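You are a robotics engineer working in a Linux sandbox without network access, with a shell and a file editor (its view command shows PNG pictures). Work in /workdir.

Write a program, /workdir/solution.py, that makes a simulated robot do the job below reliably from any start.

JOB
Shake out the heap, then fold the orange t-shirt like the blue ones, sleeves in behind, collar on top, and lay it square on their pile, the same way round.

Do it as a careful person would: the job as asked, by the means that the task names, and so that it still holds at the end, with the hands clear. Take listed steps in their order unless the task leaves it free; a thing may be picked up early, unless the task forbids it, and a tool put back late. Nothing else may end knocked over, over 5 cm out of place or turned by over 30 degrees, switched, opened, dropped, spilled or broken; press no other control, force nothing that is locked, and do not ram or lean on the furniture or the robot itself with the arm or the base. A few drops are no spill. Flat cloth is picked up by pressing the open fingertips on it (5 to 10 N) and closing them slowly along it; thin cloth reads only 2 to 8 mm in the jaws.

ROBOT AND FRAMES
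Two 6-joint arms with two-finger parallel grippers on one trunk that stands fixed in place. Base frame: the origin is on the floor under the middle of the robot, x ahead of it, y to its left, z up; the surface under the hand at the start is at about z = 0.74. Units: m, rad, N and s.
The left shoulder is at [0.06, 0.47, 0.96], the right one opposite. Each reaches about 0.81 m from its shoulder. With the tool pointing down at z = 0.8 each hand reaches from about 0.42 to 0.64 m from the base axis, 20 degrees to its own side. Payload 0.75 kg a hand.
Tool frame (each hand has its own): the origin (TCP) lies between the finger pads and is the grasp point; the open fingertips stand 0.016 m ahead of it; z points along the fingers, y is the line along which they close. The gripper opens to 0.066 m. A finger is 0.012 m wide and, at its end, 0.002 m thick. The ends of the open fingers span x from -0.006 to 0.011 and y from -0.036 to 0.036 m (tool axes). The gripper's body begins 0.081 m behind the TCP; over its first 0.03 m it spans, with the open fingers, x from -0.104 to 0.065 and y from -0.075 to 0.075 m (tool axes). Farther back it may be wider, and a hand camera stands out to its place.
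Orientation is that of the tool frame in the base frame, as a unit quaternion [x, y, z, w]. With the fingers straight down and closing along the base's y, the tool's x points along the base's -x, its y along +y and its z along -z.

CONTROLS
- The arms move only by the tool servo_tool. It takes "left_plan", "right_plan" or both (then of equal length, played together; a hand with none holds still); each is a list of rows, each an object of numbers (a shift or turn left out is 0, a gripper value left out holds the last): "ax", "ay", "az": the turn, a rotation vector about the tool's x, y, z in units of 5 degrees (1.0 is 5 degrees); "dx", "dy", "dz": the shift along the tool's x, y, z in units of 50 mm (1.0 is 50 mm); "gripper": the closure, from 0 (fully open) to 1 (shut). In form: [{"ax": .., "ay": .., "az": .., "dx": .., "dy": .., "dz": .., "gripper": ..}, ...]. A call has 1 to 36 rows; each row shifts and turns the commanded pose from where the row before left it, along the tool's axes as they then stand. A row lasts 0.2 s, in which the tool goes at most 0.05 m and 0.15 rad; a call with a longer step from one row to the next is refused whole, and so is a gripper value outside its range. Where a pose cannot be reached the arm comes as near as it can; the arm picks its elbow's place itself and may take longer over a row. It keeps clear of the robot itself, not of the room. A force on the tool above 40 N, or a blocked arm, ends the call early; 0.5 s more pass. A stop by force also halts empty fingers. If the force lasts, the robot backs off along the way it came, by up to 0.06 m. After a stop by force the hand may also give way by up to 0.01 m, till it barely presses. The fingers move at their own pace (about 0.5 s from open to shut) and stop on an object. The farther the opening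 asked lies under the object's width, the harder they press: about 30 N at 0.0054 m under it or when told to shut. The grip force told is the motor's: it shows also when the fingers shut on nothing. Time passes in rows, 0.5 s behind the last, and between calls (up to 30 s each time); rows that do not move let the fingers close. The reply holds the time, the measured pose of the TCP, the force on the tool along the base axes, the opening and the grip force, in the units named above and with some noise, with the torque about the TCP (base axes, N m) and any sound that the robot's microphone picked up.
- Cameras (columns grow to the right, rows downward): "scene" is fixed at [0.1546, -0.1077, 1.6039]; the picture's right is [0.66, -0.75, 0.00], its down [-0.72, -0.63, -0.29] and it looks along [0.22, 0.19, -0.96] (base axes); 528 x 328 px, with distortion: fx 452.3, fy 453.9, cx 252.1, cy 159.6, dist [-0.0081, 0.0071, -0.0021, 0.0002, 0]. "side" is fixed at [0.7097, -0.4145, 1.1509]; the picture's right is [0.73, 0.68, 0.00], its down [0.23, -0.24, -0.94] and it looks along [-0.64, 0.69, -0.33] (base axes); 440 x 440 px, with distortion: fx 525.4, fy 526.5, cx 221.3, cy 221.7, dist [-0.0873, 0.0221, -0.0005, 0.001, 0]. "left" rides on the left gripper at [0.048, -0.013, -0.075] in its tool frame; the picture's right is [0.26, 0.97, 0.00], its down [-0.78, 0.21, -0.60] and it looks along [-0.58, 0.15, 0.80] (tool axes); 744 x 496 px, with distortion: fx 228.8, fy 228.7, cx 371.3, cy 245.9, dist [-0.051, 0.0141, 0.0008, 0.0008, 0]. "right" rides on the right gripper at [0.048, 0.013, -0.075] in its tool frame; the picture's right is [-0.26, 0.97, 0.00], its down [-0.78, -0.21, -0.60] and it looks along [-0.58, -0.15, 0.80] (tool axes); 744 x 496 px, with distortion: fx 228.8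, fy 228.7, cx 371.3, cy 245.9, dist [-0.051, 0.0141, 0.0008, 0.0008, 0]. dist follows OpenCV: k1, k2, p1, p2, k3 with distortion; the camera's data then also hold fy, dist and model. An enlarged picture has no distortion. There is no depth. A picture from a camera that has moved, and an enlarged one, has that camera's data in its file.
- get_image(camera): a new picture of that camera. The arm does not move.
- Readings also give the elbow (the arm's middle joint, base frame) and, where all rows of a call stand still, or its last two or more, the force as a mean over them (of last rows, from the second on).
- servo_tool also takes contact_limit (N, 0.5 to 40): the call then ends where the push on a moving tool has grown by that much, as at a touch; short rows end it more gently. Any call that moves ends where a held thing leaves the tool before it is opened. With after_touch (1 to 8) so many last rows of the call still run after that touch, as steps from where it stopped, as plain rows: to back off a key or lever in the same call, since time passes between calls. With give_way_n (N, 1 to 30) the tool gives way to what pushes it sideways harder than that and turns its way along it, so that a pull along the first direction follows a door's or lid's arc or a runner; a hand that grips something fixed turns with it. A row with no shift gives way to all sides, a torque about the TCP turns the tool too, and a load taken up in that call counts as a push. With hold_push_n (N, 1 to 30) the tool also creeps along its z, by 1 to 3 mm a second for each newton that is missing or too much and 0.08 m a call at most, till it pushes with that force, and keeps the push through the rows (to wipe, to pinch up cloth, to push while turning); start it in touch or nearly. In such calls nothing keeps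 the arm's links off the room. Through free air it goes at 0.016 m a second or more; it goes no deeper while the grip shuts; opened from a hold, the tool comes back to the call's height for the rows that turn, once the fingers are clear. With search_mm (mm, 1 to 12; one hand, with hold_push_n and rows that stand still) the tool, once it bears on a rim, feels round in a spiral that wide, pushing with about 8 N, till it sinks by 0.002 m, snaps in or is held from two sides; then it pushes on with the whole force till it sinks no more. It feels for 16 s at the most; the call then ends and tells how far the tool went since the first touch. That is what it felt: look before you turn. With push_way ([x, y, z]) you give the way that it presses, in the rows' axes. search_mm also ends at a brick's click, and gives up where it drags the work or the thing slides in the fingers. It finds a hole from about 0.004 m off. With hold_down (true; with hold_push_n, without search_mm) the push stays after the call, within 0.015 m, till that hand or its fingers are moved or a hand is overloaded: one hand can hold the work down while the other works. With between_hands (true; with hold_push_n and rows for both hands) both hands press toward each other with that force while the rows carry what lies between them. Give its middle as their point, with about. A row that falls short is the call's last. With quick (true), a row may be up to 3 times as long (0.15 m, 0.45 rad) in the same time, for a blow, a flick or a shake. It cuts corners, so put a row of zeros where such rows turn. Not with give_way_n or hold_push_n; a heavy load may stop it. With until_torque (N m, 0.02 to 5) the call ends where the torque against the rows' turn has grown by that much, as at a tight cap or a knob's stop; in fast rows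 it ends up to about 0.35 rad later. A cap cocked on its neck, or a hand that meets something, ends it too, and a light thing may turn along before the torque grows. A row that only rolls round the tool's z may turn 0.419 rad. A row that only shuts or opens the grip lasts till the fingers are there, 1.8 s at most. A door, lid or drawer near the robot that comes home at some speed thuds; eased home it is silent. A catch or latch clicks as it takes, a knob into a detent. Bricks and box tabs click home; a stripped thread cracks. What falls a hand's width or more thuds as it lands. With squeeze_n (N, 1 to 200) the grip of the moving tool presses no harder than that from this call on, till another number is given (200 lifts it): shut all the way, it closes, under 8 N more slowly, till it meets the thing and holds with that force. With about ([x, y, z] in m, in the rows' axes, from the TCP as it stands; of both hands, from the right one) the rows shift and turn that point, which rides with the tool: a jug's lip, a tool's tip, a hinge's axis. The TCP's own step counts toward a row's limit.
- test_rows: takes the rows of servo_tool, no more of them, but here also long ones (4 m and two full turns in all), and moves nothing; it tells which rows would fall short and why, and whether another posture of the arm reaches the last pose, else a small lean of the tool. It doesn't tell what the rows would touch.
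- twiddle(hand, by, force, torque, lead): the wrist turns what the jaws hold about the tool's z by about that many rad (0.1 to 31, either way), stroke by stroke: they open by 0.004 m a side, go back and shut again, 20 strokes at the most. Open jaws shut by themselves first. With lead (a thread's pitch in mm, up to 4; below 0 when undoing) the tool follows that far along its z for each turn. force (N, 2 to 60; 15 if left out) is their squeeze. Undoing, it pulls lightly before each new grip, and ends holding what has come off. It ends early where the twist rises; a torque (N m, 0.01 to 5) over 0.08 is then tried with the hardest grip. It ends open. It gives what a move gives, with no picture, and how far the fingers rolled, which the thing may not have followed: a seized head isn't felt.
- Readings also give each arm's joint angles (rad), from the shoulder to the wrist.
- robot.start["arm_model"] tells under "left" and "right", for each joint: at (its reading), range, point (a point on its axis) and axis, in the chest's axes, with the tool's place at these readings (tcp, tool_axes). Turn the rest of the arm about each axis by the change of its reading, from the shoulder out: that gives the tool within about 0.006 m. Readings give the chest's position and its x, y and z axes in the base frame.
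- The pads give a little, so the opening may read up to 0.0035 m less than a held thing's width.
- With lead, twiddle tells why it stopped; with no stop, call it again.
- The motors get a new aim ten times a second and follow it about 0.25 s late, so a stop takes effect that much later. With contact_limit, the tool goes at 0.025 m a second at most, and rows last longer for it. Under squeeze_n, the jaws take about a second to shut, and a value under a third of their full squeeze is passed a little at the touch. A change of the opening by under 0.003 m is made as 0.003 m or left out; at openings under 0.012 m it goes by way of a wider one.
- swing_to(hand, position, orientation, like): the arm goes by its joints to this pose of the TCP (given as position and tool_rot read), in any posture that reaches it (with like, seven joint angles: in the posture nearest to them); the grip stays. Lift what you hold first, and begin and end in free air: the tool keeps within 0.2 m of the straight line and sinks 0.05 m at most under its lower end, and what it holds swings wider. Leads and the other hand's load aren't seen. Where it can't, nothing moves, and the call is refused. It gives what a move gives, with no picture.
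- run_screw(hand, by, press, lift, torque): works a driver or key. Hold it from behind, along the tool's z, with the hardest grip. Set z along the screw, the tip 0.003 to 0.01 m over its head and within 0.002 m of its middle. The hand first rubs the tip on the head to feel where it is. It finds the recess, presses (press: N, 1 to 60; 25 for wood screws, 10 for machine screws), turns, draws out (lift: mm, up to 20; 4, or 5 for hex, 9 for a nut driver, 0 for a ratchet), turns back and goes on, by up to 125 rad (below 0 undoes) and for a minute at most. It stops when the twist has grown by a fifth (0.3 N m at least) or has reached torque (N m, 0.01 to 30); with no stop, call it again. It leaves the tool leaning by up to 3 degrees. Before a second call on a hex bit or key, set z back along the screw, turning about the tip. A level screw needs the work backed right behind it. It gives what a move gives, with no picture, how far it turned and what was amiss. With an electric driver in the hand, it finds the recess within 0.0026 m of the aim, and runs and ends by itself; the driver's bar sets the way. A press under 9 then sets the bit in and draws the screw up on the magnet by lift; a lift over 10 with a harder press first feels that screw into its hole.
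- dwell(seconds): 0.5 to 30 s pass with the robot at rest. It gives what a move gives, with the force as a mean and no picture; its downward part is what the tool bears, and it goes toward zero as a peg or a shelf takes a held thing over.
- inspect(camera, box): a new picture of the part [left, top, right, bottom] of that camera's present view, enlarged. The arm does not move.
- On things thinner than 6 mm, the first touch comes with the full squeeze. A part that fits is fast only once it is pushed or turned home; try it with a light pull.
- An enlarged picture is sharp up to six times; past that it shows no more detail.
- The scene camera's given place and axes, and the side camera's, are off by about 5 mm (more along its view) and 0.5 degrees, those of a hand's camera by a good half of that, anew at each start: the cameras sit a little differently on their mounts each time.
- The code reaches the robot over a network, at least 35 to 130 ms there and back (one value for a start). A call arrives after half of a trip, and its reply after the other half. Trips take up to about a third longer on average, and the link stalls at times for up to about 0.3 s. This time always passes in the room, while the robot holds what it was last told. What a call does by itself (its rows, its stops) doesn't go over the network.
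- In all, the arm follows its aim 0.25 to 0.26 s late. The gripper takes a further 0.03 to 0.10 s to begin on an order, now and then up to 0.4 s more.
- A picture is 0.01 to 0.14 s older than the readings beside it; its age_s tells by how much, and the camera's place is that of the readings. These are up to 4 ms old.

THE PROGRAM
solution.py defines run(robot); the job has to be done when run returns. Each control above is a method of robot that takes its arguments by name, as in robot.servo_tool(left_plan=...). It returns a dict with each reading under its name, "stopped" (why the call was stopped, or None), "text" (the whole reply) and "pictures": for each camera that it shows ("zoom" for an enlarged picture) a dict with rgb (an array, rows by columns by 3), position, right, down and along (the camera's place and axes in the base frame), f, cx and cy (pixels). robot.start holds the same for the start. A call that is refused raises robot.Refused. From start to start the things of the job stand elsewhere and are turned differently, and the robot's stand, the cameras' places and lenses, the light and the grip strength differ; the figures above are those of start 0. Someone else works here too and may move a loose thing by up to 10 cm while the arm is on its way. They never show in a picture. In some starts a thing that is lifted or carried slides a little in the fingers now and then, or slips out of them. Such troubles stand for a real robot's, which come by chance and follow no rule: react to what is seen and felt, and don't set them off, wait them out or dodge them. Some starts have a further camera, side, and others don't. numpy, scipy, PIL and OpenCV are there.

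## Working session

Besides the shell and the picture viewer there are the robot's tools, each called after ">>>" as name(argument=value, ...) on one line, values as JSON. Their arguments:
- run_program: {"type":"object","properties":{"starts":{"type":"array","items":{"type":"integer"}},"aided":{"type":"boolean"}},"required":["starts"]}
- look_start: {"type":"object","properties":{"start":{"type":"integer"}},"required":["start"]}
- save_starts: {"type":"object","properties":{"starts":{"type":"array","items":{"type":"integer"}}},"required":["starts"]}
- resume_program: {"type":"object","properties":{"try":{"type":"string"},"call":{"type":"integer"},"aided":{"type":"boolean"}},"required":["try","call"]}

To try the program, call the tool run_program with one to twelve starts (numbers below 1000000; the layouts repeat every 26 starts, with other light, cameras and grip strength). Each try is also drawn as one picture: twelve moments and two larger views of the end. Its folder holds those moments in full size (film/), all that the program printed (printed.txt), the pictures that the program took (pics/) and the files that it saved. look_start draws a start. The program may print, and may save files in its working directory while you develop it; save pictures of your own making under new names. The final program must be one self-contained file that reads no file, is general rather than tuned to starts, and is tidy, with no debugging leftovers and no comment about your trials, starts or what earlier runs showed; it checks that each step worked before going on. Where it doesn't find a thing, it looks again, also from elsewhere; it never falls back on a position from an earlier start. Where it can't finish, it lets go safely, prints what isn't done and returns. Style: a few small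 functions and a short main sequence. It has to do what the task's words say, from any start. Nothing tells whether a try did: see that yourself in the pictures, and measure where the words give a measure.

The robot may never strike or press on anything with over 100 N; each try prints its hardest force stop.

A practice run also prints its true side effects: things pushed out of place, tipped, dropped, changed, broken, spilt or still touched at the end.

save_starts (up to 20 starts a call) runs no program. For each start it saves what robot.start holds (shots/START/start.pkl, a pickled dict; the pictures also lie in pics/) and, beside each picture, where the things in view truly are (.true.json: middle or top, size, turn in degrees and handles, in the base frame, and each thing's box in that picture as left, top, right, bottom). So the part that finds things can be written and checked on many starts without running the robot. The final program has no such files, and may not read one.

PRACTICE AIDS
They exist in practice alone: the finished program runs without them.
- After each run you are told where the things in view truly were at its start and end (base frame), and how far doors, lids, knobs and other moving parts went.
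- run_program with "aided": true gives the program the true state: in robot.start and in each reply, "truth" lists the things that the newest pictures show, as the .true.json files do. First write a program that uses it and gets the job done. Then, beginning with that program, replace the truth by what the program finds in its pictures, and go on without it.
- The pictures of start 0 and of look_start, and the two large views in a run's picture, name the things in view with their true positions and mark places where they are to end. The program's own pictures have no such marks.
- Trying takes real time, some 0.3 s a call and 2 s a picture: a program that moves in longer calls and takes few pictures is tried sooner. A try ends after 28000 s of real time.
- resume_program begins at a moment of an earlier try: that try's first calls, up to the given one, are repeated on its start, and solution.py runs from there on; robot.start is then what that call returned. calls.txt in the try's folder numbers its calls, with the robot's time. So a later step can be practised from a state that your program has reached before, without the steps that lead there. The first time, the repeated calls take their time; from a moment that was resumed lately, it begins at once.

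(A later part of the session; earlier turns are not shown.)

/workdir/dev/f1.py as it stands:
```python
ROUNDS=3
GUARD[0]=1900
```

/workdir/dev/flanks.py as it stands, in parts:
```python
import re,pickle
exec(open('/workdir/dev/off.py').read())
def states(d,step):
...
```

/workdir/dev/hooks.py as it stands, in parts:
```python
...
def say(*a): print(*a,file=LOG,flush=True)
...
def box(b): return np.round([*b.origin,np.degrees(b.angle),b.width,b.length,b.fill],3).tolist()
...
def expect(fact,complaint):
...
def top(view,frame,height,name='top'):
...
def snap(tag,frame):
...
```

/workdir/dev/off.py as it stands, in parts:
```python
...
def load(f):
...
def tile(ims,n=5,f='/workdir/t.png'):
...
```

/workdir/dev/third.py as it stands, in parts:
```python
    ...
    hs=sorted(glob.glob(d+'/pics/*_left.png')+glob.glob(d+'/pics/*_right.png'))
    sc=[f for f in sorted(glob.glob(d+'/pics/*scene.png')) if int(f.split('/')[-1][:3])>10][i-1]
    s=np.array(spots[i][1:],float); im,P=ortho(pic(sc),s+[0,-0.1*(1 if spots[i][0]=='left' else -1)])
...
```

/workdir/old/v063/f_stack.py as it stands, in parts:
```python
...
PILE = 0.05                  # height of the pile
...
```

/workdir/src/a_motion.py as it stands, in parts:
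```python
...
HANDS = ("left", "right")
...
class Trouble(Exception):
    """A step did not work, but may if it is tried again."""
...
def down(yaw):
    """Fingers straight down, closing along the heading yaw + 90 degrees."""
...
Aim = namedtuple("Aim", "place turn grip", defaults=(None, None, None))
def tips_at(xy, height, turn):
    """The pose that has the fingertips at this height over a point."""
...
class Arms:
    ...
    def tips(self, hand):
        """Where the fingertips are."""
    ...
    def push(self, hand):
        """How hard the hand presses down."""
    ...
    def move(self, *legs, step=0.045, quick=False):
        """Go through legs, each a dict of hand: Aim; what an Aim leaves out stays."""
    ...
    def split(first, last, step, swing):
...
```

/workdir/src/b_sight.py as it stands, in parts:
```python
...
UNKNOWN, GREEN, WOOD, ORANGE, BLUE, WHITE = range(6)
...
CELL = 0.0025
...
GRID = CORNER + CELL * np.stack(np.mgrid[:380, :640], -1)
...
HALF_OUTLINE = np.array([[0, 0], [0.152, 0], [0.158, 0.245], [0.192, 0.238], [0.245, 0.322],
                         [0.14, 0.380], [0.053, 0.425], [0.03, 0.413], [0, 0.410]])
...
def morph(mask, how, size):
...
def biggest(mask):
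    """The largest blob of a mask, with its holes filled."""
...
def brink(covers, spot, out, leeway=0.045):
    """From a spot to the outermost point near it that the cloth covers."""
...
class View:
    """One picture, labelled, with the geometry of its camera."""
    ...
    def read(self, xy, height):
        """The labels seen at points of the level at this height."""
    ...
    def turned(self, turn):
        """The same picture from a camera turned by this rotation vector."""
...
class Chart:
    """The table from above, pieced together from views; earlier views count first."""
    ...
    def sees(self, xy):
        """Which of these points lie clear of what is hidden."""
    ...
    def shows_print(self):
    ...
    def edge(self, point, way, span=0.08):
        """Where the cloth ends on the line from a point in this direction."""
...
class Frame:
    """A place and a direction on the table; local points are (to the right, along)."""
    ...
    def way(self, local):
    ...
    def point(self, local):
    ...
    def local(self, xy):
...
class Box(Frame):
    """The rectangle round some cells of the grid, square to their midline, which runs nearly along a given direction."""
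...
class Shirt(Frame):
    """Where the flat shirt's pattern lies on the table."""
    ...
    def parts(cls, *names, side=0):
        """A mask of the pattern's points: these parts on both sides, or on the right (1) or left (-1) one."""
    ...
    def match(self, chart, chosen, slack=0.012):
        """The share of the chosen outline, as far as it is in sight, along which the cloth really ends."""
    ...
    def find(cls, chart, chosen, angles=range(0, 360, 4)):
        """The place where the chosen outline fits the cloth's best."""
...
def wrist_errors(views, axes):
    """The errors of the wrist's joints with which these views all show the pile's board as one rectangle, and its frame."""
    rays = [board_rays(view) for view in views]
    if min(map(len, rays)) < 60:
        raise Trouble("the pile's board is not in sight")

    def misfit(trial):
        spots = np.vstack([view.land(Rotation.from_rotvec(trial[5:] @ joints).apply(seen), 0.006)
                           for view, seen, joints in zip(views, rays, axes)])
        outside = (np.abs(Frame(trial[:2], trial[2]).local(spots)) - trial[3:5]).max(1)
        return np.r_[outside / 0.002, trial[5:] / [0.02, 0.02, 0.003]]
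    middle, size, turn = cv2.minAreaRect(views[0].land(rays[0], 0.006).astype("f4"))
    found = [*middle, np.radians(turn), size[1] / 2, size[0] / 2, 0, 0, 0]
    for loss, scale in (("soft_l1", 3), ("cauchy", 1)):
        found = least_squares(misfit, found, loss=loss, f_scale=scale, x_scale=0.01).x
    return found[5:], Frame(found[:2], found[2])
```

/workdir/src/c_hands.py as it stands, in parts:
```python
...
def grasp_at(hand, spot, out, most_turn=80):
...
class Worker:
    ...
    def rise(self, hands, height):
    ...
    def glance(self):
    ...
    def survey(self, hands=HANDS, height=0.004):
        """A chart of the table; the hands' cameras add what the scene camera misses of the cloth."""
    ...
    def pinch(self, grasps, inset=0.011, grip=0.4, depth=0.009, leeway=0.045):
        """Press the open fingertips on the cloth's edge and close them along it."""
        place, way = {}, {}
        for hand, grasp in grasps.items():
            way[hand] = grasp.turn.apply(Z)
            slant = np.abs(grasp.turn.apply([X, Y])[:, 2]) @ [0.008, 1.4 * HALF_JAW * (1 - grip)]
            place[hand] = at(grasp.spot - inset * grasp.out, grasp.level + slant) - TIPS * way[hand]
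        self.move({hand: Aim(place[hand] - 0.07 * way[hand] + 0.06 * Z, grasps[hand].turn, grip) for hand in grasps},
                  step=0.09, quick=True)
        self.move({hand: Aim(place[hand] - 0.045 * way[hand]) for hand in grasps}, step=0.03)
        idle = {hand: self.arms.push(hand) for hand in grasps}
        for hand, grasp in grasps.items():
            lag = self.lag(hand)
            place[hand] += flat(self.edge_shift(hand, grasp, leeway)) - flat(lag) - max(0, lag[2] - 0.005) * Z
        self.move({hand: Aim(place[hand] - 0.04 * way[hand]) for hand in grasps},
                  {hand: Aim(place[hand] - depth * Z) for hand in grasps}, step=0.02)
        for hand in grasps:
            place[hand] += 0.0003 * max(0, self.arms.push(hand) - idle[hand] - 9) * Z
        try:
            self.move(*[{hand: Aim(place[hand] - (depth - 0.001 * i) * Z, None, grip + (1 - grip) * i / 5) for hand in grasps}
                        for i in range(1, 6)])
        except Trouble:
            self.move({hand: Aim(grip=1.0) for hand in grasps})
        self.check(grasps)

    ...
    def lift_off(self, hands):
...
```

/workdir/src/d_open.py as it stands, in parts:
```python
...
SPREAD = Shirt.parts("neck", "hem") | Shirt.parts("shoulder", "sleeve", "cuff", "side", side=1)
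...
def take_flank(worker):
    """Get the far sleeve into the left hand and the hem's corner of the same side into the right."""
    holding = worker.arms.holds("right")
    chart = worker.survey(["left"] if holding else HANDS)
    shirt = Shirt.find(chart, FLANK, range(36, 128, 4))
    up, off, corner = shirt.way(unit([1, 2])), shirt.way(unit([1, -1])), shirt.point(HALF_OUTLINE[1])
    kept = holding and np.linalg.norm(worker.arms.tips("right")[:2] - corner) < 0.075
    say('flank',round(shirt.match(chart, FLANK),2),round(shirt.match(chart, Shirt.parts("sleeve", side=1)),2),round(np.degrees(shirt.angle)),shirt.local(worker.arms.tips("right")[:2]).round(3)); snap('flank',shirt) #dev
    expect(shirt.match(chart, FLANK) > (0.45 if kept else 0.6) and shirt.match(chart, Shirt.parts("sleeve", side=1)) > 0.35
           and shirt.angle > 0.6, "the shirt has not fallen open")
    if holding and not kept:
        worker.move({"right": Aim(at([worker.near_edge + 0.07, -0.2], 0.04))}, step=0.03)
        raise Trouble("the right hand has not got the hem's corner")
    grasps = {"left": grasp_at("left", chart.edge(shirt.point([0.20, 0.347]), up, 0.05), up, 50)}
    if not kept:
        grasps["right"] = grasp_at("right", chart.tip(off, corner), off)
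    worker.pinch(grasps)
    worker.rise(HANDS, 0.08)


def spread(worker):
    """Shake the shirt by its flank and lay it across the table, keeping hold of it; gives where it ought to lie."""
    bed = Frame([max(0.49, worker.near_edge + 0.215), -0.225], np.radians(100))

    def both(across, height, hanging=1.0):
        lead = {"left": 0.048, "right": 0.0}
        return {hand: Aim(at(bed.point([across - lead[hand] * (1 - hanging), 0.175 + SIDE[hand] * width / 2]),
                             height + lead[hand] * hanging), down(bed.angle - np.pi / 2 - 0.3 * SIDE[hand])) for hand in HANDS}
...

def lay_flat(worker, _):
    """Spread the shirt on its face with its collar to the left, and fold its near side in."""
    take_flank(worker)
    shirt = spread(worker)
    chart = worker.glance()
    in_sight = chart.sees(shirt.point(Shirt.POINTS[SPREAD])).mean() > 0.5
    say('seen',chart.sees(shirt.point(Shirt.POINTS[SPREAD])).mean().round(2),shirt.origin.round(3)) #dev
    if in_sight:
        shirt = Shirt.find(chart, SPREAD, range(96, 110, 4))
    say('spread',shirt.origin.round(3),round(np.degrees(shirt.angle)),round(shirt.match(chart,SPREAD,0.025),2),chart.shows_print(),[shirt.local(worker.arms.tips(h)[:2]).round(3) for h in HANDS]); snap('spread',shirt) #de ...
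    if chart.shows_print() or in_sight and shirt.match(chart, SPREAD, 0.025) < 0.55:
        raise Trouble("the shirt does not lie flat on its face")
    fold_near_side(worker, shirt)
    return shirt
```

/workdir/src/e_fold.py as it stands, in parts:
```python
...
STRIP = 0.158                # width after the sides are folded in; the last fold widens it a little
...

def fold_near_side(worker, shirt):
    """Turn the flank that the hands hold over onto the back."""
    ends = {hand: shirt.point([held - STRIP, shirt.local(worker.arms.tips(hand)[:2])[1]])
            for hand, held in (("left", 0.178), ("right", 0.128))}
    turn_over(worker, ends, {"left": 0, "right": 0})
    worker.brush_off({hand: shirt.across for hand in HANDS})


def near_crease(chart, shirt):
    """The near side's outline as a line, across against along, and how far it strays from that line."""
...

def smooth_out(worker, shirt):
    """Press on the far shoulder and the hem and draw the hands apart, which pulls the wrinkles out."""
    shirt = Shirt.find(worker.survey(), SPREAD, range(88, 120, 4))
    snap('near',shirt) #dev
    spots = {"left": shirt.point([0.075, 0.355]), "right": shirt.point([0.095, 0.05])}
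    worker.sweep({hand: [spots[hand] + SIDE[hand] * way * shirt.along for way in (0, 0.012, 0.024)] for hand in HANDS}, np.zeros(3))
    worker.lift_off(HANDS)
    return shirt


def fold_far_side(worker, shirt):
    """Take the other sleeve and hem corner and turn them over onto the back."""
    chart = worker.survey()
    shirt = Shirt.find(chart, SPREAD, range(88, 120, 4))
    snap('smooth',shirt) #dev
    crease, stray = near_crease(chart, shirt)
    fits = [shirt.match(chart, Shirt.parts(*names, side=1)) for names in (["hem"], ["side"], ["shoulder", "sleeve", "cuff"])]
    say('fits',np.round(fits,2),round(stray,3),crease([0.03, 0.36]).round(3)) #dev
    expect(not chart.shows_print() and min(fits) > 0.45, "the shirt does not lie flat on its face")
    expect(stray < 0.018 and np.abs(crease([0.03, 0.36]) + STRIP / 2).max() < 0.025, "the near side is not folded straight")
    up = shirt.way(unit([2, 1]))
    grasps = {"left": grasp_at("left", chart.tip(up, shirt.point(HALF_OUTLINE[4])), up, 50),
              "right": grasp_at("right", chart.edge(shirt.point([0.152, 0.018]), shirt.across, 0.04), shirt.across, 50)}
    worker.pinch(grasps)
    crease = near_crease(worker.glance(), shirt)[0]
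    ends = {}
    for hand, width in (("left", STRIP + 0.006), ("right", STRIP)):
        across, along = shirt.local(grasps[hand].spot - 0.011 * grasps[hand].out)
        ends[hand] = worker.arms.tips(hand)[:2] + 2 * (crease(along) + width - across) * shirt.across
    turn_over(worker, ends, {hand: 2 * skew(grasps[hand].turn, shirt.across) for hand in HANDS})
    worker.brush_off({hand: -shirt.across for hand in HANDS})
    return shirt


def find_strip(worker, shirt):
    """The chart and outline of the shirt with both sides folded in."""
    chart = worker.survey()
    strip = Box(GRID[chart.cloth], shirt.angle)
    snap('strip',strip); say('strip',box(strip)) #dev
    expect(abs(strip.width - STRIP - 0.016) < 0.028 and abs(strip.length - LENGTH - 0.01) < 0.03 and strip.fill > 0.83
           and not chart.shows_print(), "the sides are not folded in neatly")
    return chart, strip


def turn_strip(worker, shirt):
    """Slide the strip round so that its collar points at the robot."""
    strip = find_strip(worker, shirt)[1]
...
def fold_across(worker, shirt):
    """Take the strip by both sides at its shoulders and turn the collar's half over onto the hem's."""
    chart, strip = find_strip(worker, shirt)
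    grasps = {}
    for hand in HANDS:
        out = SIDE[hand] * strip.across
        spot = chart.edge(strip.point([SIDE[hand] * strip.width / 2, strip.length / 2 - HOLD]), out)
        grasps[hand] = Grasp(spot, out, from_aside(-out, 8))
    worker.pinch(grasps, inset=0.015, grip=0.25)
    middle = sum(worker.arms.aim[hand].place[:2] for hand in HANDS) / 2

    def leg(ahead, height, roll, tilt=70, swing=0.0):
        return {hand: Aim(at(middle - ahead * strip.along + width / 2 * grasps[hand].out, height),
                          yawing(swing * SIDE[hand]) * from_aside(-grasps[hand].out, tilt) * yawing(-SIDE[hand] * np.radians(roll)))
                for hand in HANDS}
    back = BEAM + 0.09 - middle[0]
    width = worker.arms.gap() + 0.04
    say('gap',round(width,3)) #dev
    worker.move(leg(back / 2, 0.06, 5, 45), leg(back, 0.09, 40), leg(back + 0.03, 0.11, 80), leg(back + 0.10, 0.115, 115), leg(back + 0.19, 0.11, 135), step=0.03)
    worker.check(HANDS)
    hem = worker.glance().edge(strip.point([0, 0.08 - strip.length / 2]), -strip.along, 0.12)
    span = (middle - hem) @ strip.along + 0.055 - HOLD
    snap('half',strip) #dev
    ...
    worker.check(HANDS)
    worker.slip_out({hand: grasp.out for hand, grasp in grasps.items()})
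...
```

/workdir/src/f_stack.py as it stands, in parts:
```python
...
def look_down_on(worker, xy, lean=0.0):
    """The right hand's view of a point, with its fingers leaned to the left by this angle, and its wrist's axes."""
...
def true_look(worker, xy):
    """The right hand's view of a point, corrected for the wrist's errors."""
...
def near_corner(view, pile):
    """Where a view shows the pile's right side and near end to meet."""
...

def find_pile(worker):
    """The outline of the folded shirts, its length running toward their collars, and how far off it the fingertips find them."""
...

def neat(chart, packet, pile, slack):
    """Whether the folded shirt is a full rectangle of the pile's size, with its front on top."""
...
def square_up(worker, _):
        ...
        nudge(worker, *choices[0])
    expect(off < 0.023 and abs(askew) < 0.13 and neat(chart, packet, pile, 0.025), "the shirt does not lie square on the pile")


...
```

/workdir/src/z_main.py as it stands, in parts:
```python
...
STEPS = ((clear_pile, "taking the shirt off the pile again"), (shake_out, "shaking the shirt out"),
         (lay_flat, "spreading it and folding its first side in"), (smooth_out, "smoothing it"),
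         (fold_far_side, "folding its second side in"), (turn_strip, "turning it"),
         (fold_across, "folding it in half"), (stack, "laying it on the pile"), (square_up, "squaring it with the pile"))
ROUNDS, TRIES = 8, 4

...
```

```bash
cd /workdir; python3 - <<'E'
def sub(f,a,b):
    s=open(f).read(); assert s.count(a)==1,(f,a,s.count(a)); open(f,'w').write(s.replace(a,b))
C='src/c_hands.py'; D='src/d_open.py'; F='src/e_fold.py'; S='src/f_stack.py'; M='src/z_main.py'
sub(C,"place[hand] += 0.0003 * max(0, self.arms.push(hand) - idle[hand] - 9) * Z","place[hand] += 0.0003 * max(-5, self.arms.push(hand) - idle[hand] - 9) * Z")
sub(F,"worker.pinch(grasps, inset=0.015, grip=0.25)","worker.pinch(grasps, inset=0.015, grip=0.25, depth=0.006)")
sub(D,'''    """Get the far sleeve into the left hand and the hem's corner of the same side into the right."""''',
'''    """Get the far sleeve into the left hand and the hem's corner of the same side into the right.

    Gives how much farther from the shirt's middle the left hand holds it than the right.
    """''')
sub(D,'''    grasps = {"left": grasp_at("left", chart.edge(shirt.point([0.20, 0.347]), up, 0.05), up, 50)}
''','''    sleeve = shirt.point([0.20, 0.347])
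    grasps = {"left": grasp_at("left", sleeve + brink(chart.covers, sleeve, up, 0.06), up, 50)}
''')
sub(D,'''    worker.rise(HANDS, 0.08)


def spread(worker):''','''    worker.rise(HANDS, 0.08)
    say('lead',shirt.local(grasps["left"].spot).round(3)) #dev
    return shirt.local(grasps["left"].spot)[0] - HALF_OUTLINE[1, 0]


def spread(worker, overhang):''')
sub(D,'lead = {"left": 0.048, "right": 0.0}','lead = {"left": overhang, "right": 0.0}')
s=open(D).read(); i=s.index('def lay_flat'); open(D,'w').write(s[:i].rstrip()+'\n')
sub(F,'''def fold_near_side(worker, shirt):''','''def fold_near_side(worker, shirt, overhang):''')
sub(F,'(("left", 0.178), ("right", 0.128))','(("left", 0.13 + overhang), ("right", 0.128))')
sub(F,'''def smooth_out(worker, shirt):''','''def smooth_out(worker):''')
sub(F,'''    worker.lift_off(HANDS)
    return shirt


def fold_far_side(worker, shirt):
    """Take the other sleeve and hem corner and turn them over onto the back."""
    chart = worker.survey()
    shirt = Shirt.find(chart, SPREAD, range(88, 120, 4))
    snap('smooth',shirt) #dev
    crease, stray = near_crease(chart, shirt)
    fits = [shirt.match(chart, Shirt.parts(*names, side=1)) for names in (["hem"], ["side"], ["shoulder", "sleeve", "cuff"])]
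    say('fits',np.round(fits,2),round(stray,3),crease([0.03, 0.36]).round(3)) #dev
    expect(not chart.shows_print() and min(fits) > 0.45, "the shirt does not lie flat on its face")
    expect(stray < 0.018 and np.abs(crease([0.03, 0.36]) + STRIP / 2).max() < 0.025, "the near side is not folded straight")
''','''    worker.lift_off(HANDS)


def find_half_done(worker, failure):
    """The chart and place of the shirt, which has to lie flat on its face with its near side folded in straight."""
    chart = worker.survey()
    shirt = Shirt.find(chart, SPREAD, range(88, 120, 4))
    snap('smooth',shirt) #dev
    crease, stray = near_crease(chart, shirt)
    fits = [shirt.match(chart, Shirt.parts(*names, side=1), slack)
            for names, slack in ((["hem"], 0.02), (["side"], 0.012), (["shoulder", "sleeve", "cuff"], 0.012))]
    say('fits',np.round(fits,2),round(stray,3),crease([0.03, 0.36]).round(3)) #dev
    if chart.shows_print() or min(fits) < 0.45:
        raise failure("the shirt does not lie flat on its face")
    if stray > 0.018 or np.abs(crease([0.03, 0.36]) + STRIP / 2).max() > 0.025:
        raise failure("the near side is not folded straight")
    return chart, shirt


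def lay_flat(worker, _):
    """Spread the shirt on its face with its collar to the left, fold its near side in and smooth it."""
    overhang = take_flank(worker)
    shirt = spread(worker, overhang)
    chart = worker.glance()
    in_sight = chart.sees(shirt.point(Shirt.POINTS[SPREAD])).mean() > 0.5
    say('seen',chart.sees(shirt.point(Shirt.POINTS[SPREAD])).mean().round(2),shirt.origin.round(3)) #dev
    if in_sight:
        shirt = Shirt.find(chart, SPREAD, range(96, 110, 4))
    say('spread',shirt.origin.round(3),round(np.degrees(shirt.angle)),round(shirt.match(chart,SPREAD,0.025),2),chart.shows_print(),[shirt.local(worker.arms.tips(h)[:2]).round(3) for h in HANDS]); snap('spread',shirt) #dev
    if chart.shows_print() or in_sight and shirt.match(chart, SPREAD, 0.025) < 0.55:
        raise Trouble("the shirt does not lie flat on its face")
    fold_near_side(worker, shirt, overhang)
    smooth_out(worker)
    find_half_done(worker, Trouble)


def fold_far_side(worker, _):
    """Take the other sleeve and hem corner and turn them over onto the back."""
    chart, shirt = find_half_done(worker, Untidy)
''')
sub(M,'''(lay_flat, "spreading it and folding its first side in"), (smooth_out, "smoothing it"),
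         (fold_far_side, "folding its second side in"), (turn_strip, "turning it"),
         (fold_across, "folding it in half"), (stack, "laying it on the pile"), (square_up, "squaring it with the pile"))
ROUNDS, TRIES = 8, 4''','''(lay_flat, "spreading it and folding its first side in"), (fold_far_side, "folding its second side in"),
         (turn_strip, "turning it"), (fold_across, "folding it in half"),
         (stack, "laying it on the pile"), (square_up, "squaring it with the pile"))
ROUNDS, TRIES = 8, 5''')
# pile: measure last
s=open(S).read(); i=s.index('def find_pile'); j=s.index('def neat')
s=s[:i]+'''def look_at_pile(worker, xy):
    """The outline of the folded shirts near this point, its length running toward their collars, and their near corner."""
    view = true_look(worker, xy)
    pile = Box(GRID[biggest(view.read(GRID, 0.03) == BLUE)], 0)
    top(view,pile,0.04); say('PILE',box(pile),np.degrees(worker.wrist_errors).round(1)) #dev
    return pile, near_corner(view, pile)


def find_pile(worker):
    """The outline of the folded shirts, and how far off it the fingertips find them."""
    scene = worker.view("scene")
    for xy in ((0.47, -0.48), (0.62, -0.25), (0.45, -0.7)):
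        blue = biggest(Chart([look_down_on(worker, xy)[0], scene], 0.03).labels == BLUE)
        if blue.sum() * CELL ** 2 > 0.02:
            break
    else:
        raise Trouble("the pile is not in sight")
    middle = GRID[blue].mean(0)
    views, axes = zip(*[look_down_on(worker, middle, lean) for lean in (0, -0.44, 0.44)])
    worker.wrist_errors = wrist_errors(views, axes)
    view = views[0].turned(worker.wrist_errors @ axes[0])
    rough = Box(GRID[biggest(view.read(GRID, 0.03) == BLUE)], 0)
    worker.move({"right": tips_at(near_corner(view, rough) + rough.way([0.013, 0.035]), PILE + 0.05, down(rough.angle))},
                step=0.09, quick=True)
    worker.move({"right": Aim()})
    close_by = near_corner(worker.view("right"), rough)
    worker.rise(["right"], 0.1)
    pile, corner = look_at_pile(worker, rough.origin)
    say('drift',(close_by - corner).round(3),box(rough)) #dev
    if np.linalg.norm(close_by - corner) > 0.035 or np.linalg.norm(pile.origin - rough.origin) > 0.015:
        raise Trouble("the pile is not where it was seen")
    return pile, close_by - corner


'''+s[j:]
open(S,'w').write(s)
E
git diff --no-index old/v066/f_stack.py src/f_stack.py | head -70; grep -n "def wrist_errors" -A20 src/b_sight.py | tail -5
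```

```text
316-    middle, size, turn = cv2.minAreaRect(views[0].land(rays[0], 0.006).astype("f4"))
317-    found = [*middle, np.radians(turn), size[1] / 2, size[0] / 2, 0, 0, 0]
318-    for loss, scale in (("soft_l1", 3), ("cauchy", 1)):
319-        found = least_squares(misfit, found, loss=loss, f_scale=scale, x_scale=0.01).x
320-    return found[5:], Frame(found[:2], found[2])bash: git: command not found
```

```bash
cd /workdir; python3 - <<'E'
def sub(f,a,b):
    s=open(f).read(); assert s.count(a)==1,(f,a,s.count(a)); open(f,'w').write(s.replace(a,b))
S='src/f_stack.py'; B='src/b_sight.py'
sub(S,'''def look_at_pile(worker, xy):
    """The outline of the folded shirts near this point, its length running toward their collars, and their near corner."""
    view = true_look(worker, xy)
    pile = Box(GRID[biggest(view.read(GRID, 0.03) == BLUE)], 0)
    top(view,pile,0.04); say('PILE',box(pile),np.degrees(worker.wrist_errors).round(1)) #dev
''','''def pile_in(view):
    """The outline of the folded shirts, its length running toward their collars, and their near corner."""
    pile = Box(GRID[biggest(view.read(GRID, 0.03) == BLUE)], 0)
    top(view,pile,0.04); say('PILE',box(pile)) #dev
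''')
sub(S,'''    view = views[0].turned(worker.wrist_errors @ axes[0])
    rough = Box(GRID[biggest(view.read(GRID, 0.03) == BLUE)], 0)
    worker.move({"right": tips_at(near_corner(view, rough) + rough.way([0.013, 0.035]), PILE + 0.05, down(rough.angle))},
                step=0.09, quick=True)
''','''    rough, corner = pile_in(views[0].turned(worker.wrist_errors @ axes[0]))
    worker.move({"right": tips_at(corner + rough.way([0.013, 0.035]), PILE + 0.05, down(rough.angle))}, step=0.09, quick=True)
''')
sub(S,"pile, corner = look_at_pile(worker, rough.origin)","pile, corner = pile_in(true_look(worker, rough.origin))")
sub(S,"say('drift',(close_by - corner).round(3),box(rough))","say('drift',(close_by - corner).round(3),np.degrees(worker.wrist_errors).round(1))")
sub(B,"return found[5:], Frame(found[:2], found[2])","return found[5:]")
sub(B,"as one rectangle, and its frame.","as one rectangle.")
sub(S,'''    expect(off < 0.023 and abs(askew) < 0.13 and neat(chart, packet, pile, 0.025), "the shirt does not lie square on the pile")
''','''    bare = morph(chart.labels == BLUE, cv2.MORPH_OPEN, 3) & (chart.distance < 0.1)
    say('bare',chart.distance[bare].max(initial=0).round(3)) #dev
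    expect(off < 0.023 and abs(askew) < 0.13 and neat(chart, packet, pile, 0.025) and chart.distance[bare].max(initial=0) < 0.035,
           "the shirt does not lie square on the pile")
''')
E
grep -h 'pinch<nudge' runs/066_start8[138]/log.txt | cut -c1-140; cat dev/off.py | head -30
cat > dev/t3.py <<'E'
exec(open('/workdir/dev/off.py').read())
import time
res=[]
for d in sorted(glob.glob('/workdir/runs/06[56]_*')):
    fs=sorted(glob.glob(d+'/pics/*scene.png'))[1:20]
    out=[]
    for f in fs:
        c=Chart([View(load(f))])
        old=((c.distance<-0.01)&np.isin(c.labels,(BLUE,WHITE))).sum()*CELL**2
        new=(c.motif&(c.distance<-0.003)).sum()*CELL**2
        out.append('%d'%(new*1e4))
        if 1e-4<new<1.2e-3: res.append((d[-11:],f.split('/')[-1],new,c,f))
    last=sorted(glob.glob(d+'/pics/*right.png'))[-1]
    c=Chart([View(load(last))],0.065); bare=morph(c.labels==BLUE,cv2.MORPH_OPEN,3)&(c.distance<0.1)
    print(d[-11:],' '.join(out),'| bare %.3f'%c.distance[bare].max(initial=0),c.shows_print())
ims=[]
for n,p,a,c,f in res[:36]:
    im=cv2.resize(cv2.imread(f),(330,205)); cv2.putText(im,'%s %s %.1f'%(n,p[:3],a*1e4),(2,12),0,.45,(0,255,255)); ims.append(im)
tile(ims,6)
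E
timeout 500 python3 dev/t3.py
```

```text
150 [pinch<nudge] t=204.6 r:[0.479, -0.351, 0.933] e=[-6, -3, -3] o=49.9 F=[-9.8, -3.4, -2.4] 
151 [pinch<nudge] t=205.8 r:[0.488, -0.349, 0.855] e=[3, -1, 4] o=49.9 F=[2.1, -0.4, 3.2] 
153 [pinch<nudge] t=207.4 r:[0.487, -0.348, 0.812] e=[5, 2, 15] o=50.2 F=[-3.6, -0.5, 17.3] 
154 [pinch<nudge] t=209.5 r:[0.488, -0.352, 0.812] e=[7, -2, 8] o=6.4 F=[0.2, -1.8, 8.8] 
147 [pinch<nudge] t=195.3 r:[0.477, -0.403, 0.938] e=[-3, 2, 2] o=49.5 F=[-1.3, 0.8, 1.9] 
148 [pinch<nudge] t=196.4 r:[0.48, -0.403, 0.853] e=[1, 3, 2] o=49.5 F=[1.3, 0.1, 2.2] 
150 [pinch<nudge] t=197.9 r:[0.484, -0.403, 0.812] e=[3, 4, 15] o=50.5 F=[-2.2, 0.6, 24.8] 
151 [pinch<nudge] t=200.0 r:[0.482, -0.403, 0.811] e=[1, 4, 5] o=5.6 F=[-5.2, 0.5, 8.9] 
142 [pinch<nudge] t=191.6 r:[0.477, -0.452, 0.936] e=[-9, 5, 0] o=50.0 F=[-8.4, 0.4, -1.8] 
143 [pinch<nudge] t=192.7 r:[0.486, -0.452, 0.856] e=[1, 5, 5] o=50.0 F=[2.1, -0.6, 3.6] 
145 [pinch<nudge] t=194.2 r:[0.487, -0.463, 0.81] e=[2, 7, 13] o=50.0 F=[0.1, -1.2, 20.5] 
146 [pinch<nudge] t=195.8 r:[0.488, -0.453, 0.811] e=[3, 16, 7] o=8.2 F=[-2.2, 4.3, 10.3] 
import json,glob,sys,time
for f in('src/a_motion.py','src/b_sight.py','dev/draw.py'): exec(open('/workdir/'+f).read())
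def load(f):
    c=json.load(open(f[:-4]+'.json')); c['rgb']=cv2.imread(f)[:,:,::-1].copy(); return c
def tile(ims,n=5,f='/workdir/t.png'):
    ims=list(ims)
    while len(ims)%n: ims.append(ims[0]*0)
    cv2.imwrite(f,np.vstack([np.hstack(ims[i:i+n]) for i in range(0,len(ims),n)]))
065_start64 0 0 0 0 28 22 0 0 0 0 0 0 9 38 38 10 10 0 0 | bare 0.000 False
065_start65 0 0 0 4 14 28 0 0 0 0 0 0 18 35 36 | bare 0.000 True
065_start66 0 0 0 0 36 9 9 15 7 7 7 0 0 4 7 7 7 7 8 | bare 0.000 False
065_start67 0 0 0 0 20 34 0 0 0 0 0 0 8 34 34 12 13 9 0 | bare 0.000 False
065_start68 0 0 0 11 36 29 0 0 0 0 0 0 0 0 0 0 0 0 0 | bare 0.000 False
065_start70 0 0 0 0 7 28 0 0 0 0 0 0 15 33 33 | bare 0.009 True
065_start71 0 0 0 0 41 4 4 7 0 0 0 0 0 0 0 0 0 0 0 | bare 0.000 False
065_start72 0 0 0 0 0 30 0 0 0 0 0 0 11 35 35 14 14 0 | bare 0.000 False
065_start73 0 0 0 7 5 33 0 0 0 0 0 0 16 40 40 10 10 0 | bare 0.000 False
065_start74 0 0 0 0 9 38 0 0 0 0 0 0 23 45 45 3 3 0 0 | bare 0.000 False
065_start75 0 0 0 0 21 7 7 36 0 0 0 0 0 0 0 0 0 0 0 | bare 0.000 False
065_start76 0 0 0 4 20 12 12 12 12 13 11 5 1 3 3 3 10 9 2 | bare 0.000 False
066_start77 0 0 0 0 29 23 0 0 0 0 0 0 19 36 36 | bare 0.006 True
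066_start78 0 0 0 0 0 32 0 0 0 0 0 0 17 34 34 | bare 0.014 True
066_start79 0 0 0 0 1 30 0 0 0 0 0 0 13 36 36 | bare 0.007 True
066_start80 0 0 0 0 15 21 0 0 0 0 0 0 14 30 30 | bare 0.000 True
066_start81 0 0 0 0 5 33 0 0 0 0 0 0 14 37 36 | bare 0.000 True
066_start82 0 0 0 0 3 30 0 0 0 0 0 0 18 35 35 | bare 0.014 True
066_start83 0 0 0 0 0 31 0 0 0 0 0 0 18 34 33 | bare 0.000 True
066_start84 0 0 0 0 41 19 19 31 0 0 0 0 0 18 0 0 0 0 0 | bare 0.000 False
066_start85 0 0 0 0 6 32 0 0 0 0 0 0 5 19 19 0 0 0 0 | bare 0.000 False
066_start86 0 0 0 8 28 15 16 16 6 0 32 34 0 0 0 0 0 0 0 | bare 0.000 False
066_start87 0 0 0 0 3 24 0 0 0 0 0 0 14 34 34 | bare 0.000 True
066_start88 0 0 0 0 20 15 0 0 0 0 0 0 18 37 37 | bare 0.006 True
```

View /workdir/t.png

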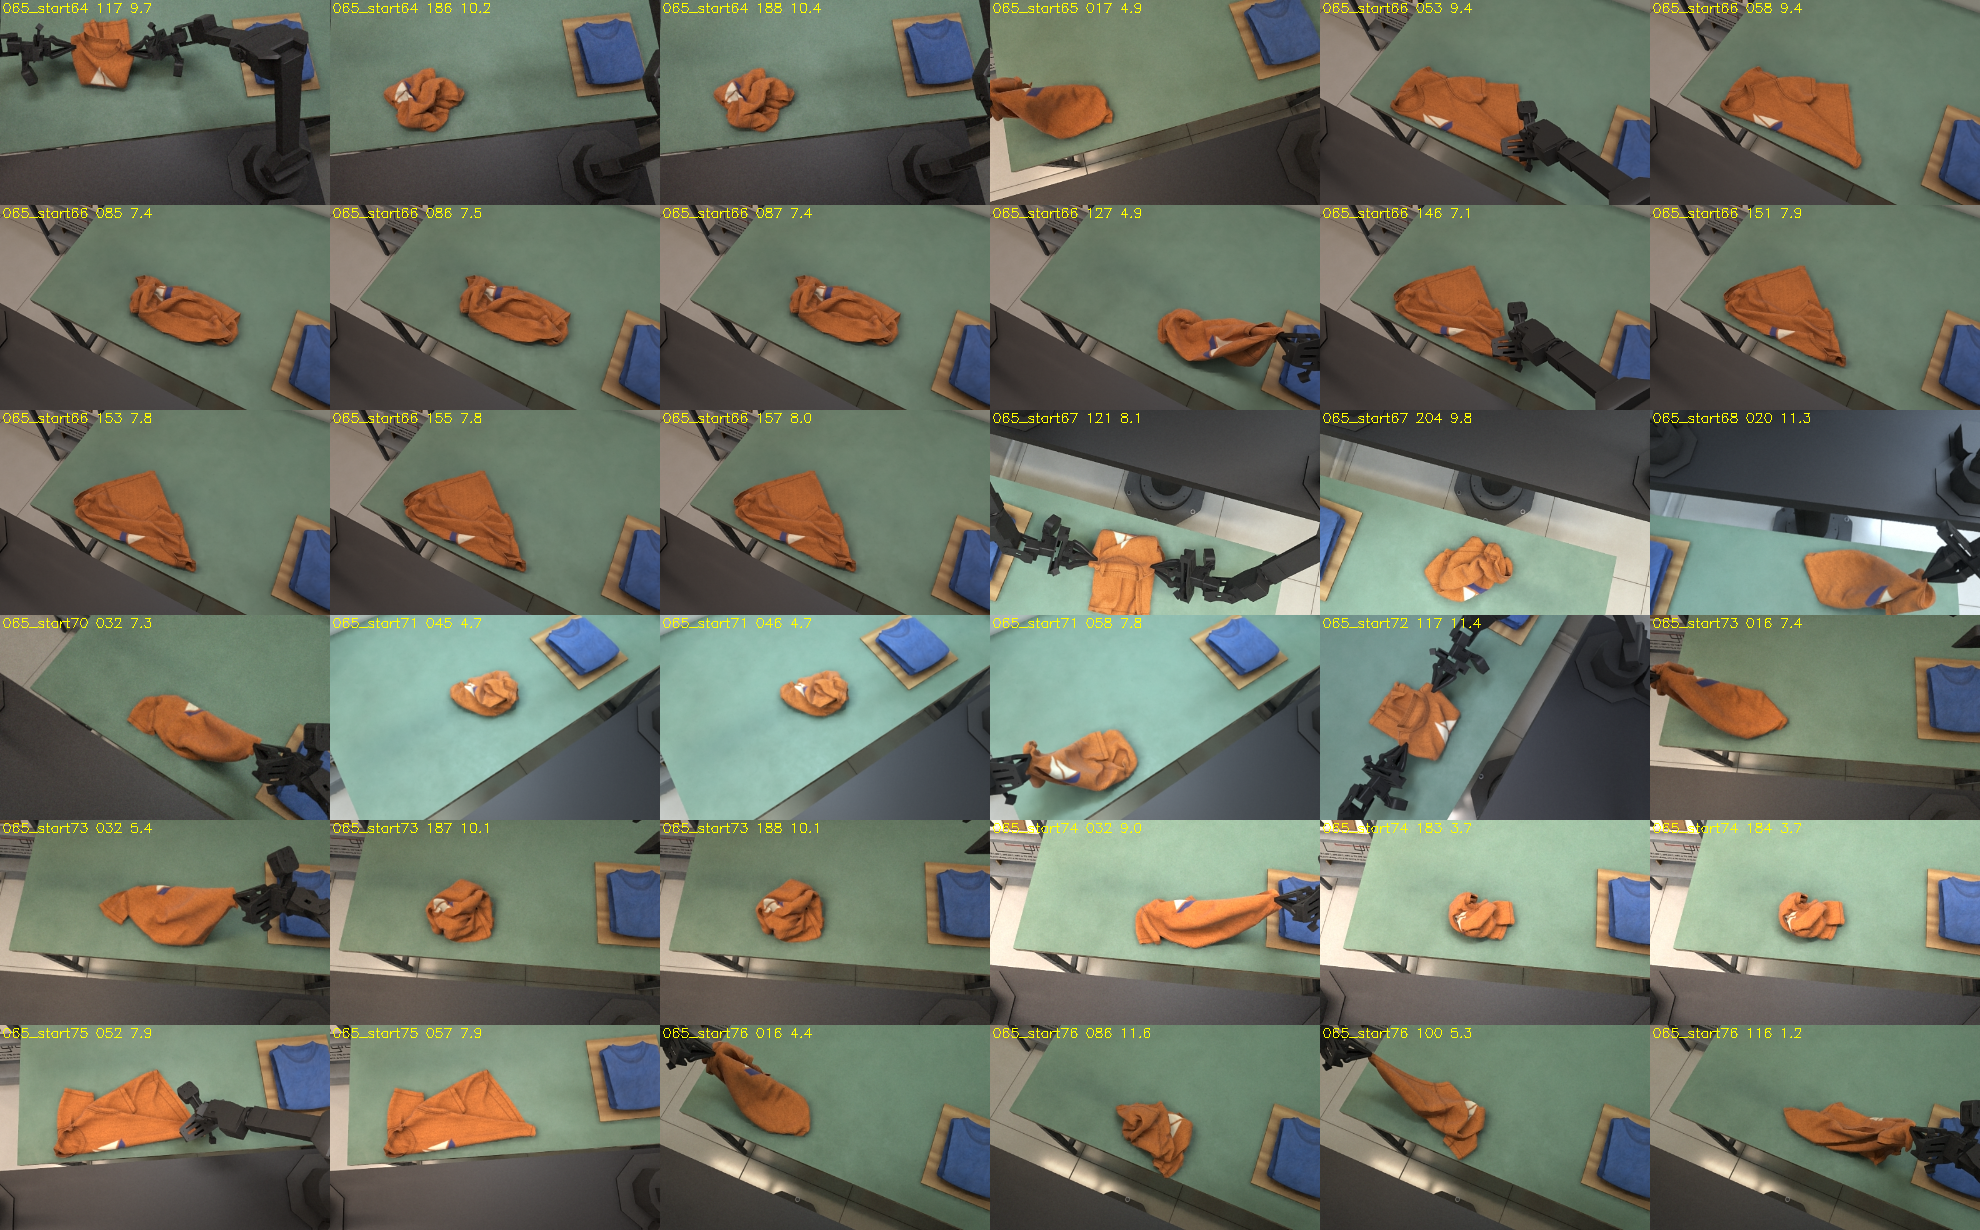

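```bash
cd /workdir; printf 'ROUNDS=5\nGUARD[0]=2600\n' > dev/f1.py; ./mk dev/f1.py; python3 -m pyflakes solution.py | head
```

```text
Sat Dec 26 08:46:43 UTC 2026
python3.13: No module named pyflakes
```

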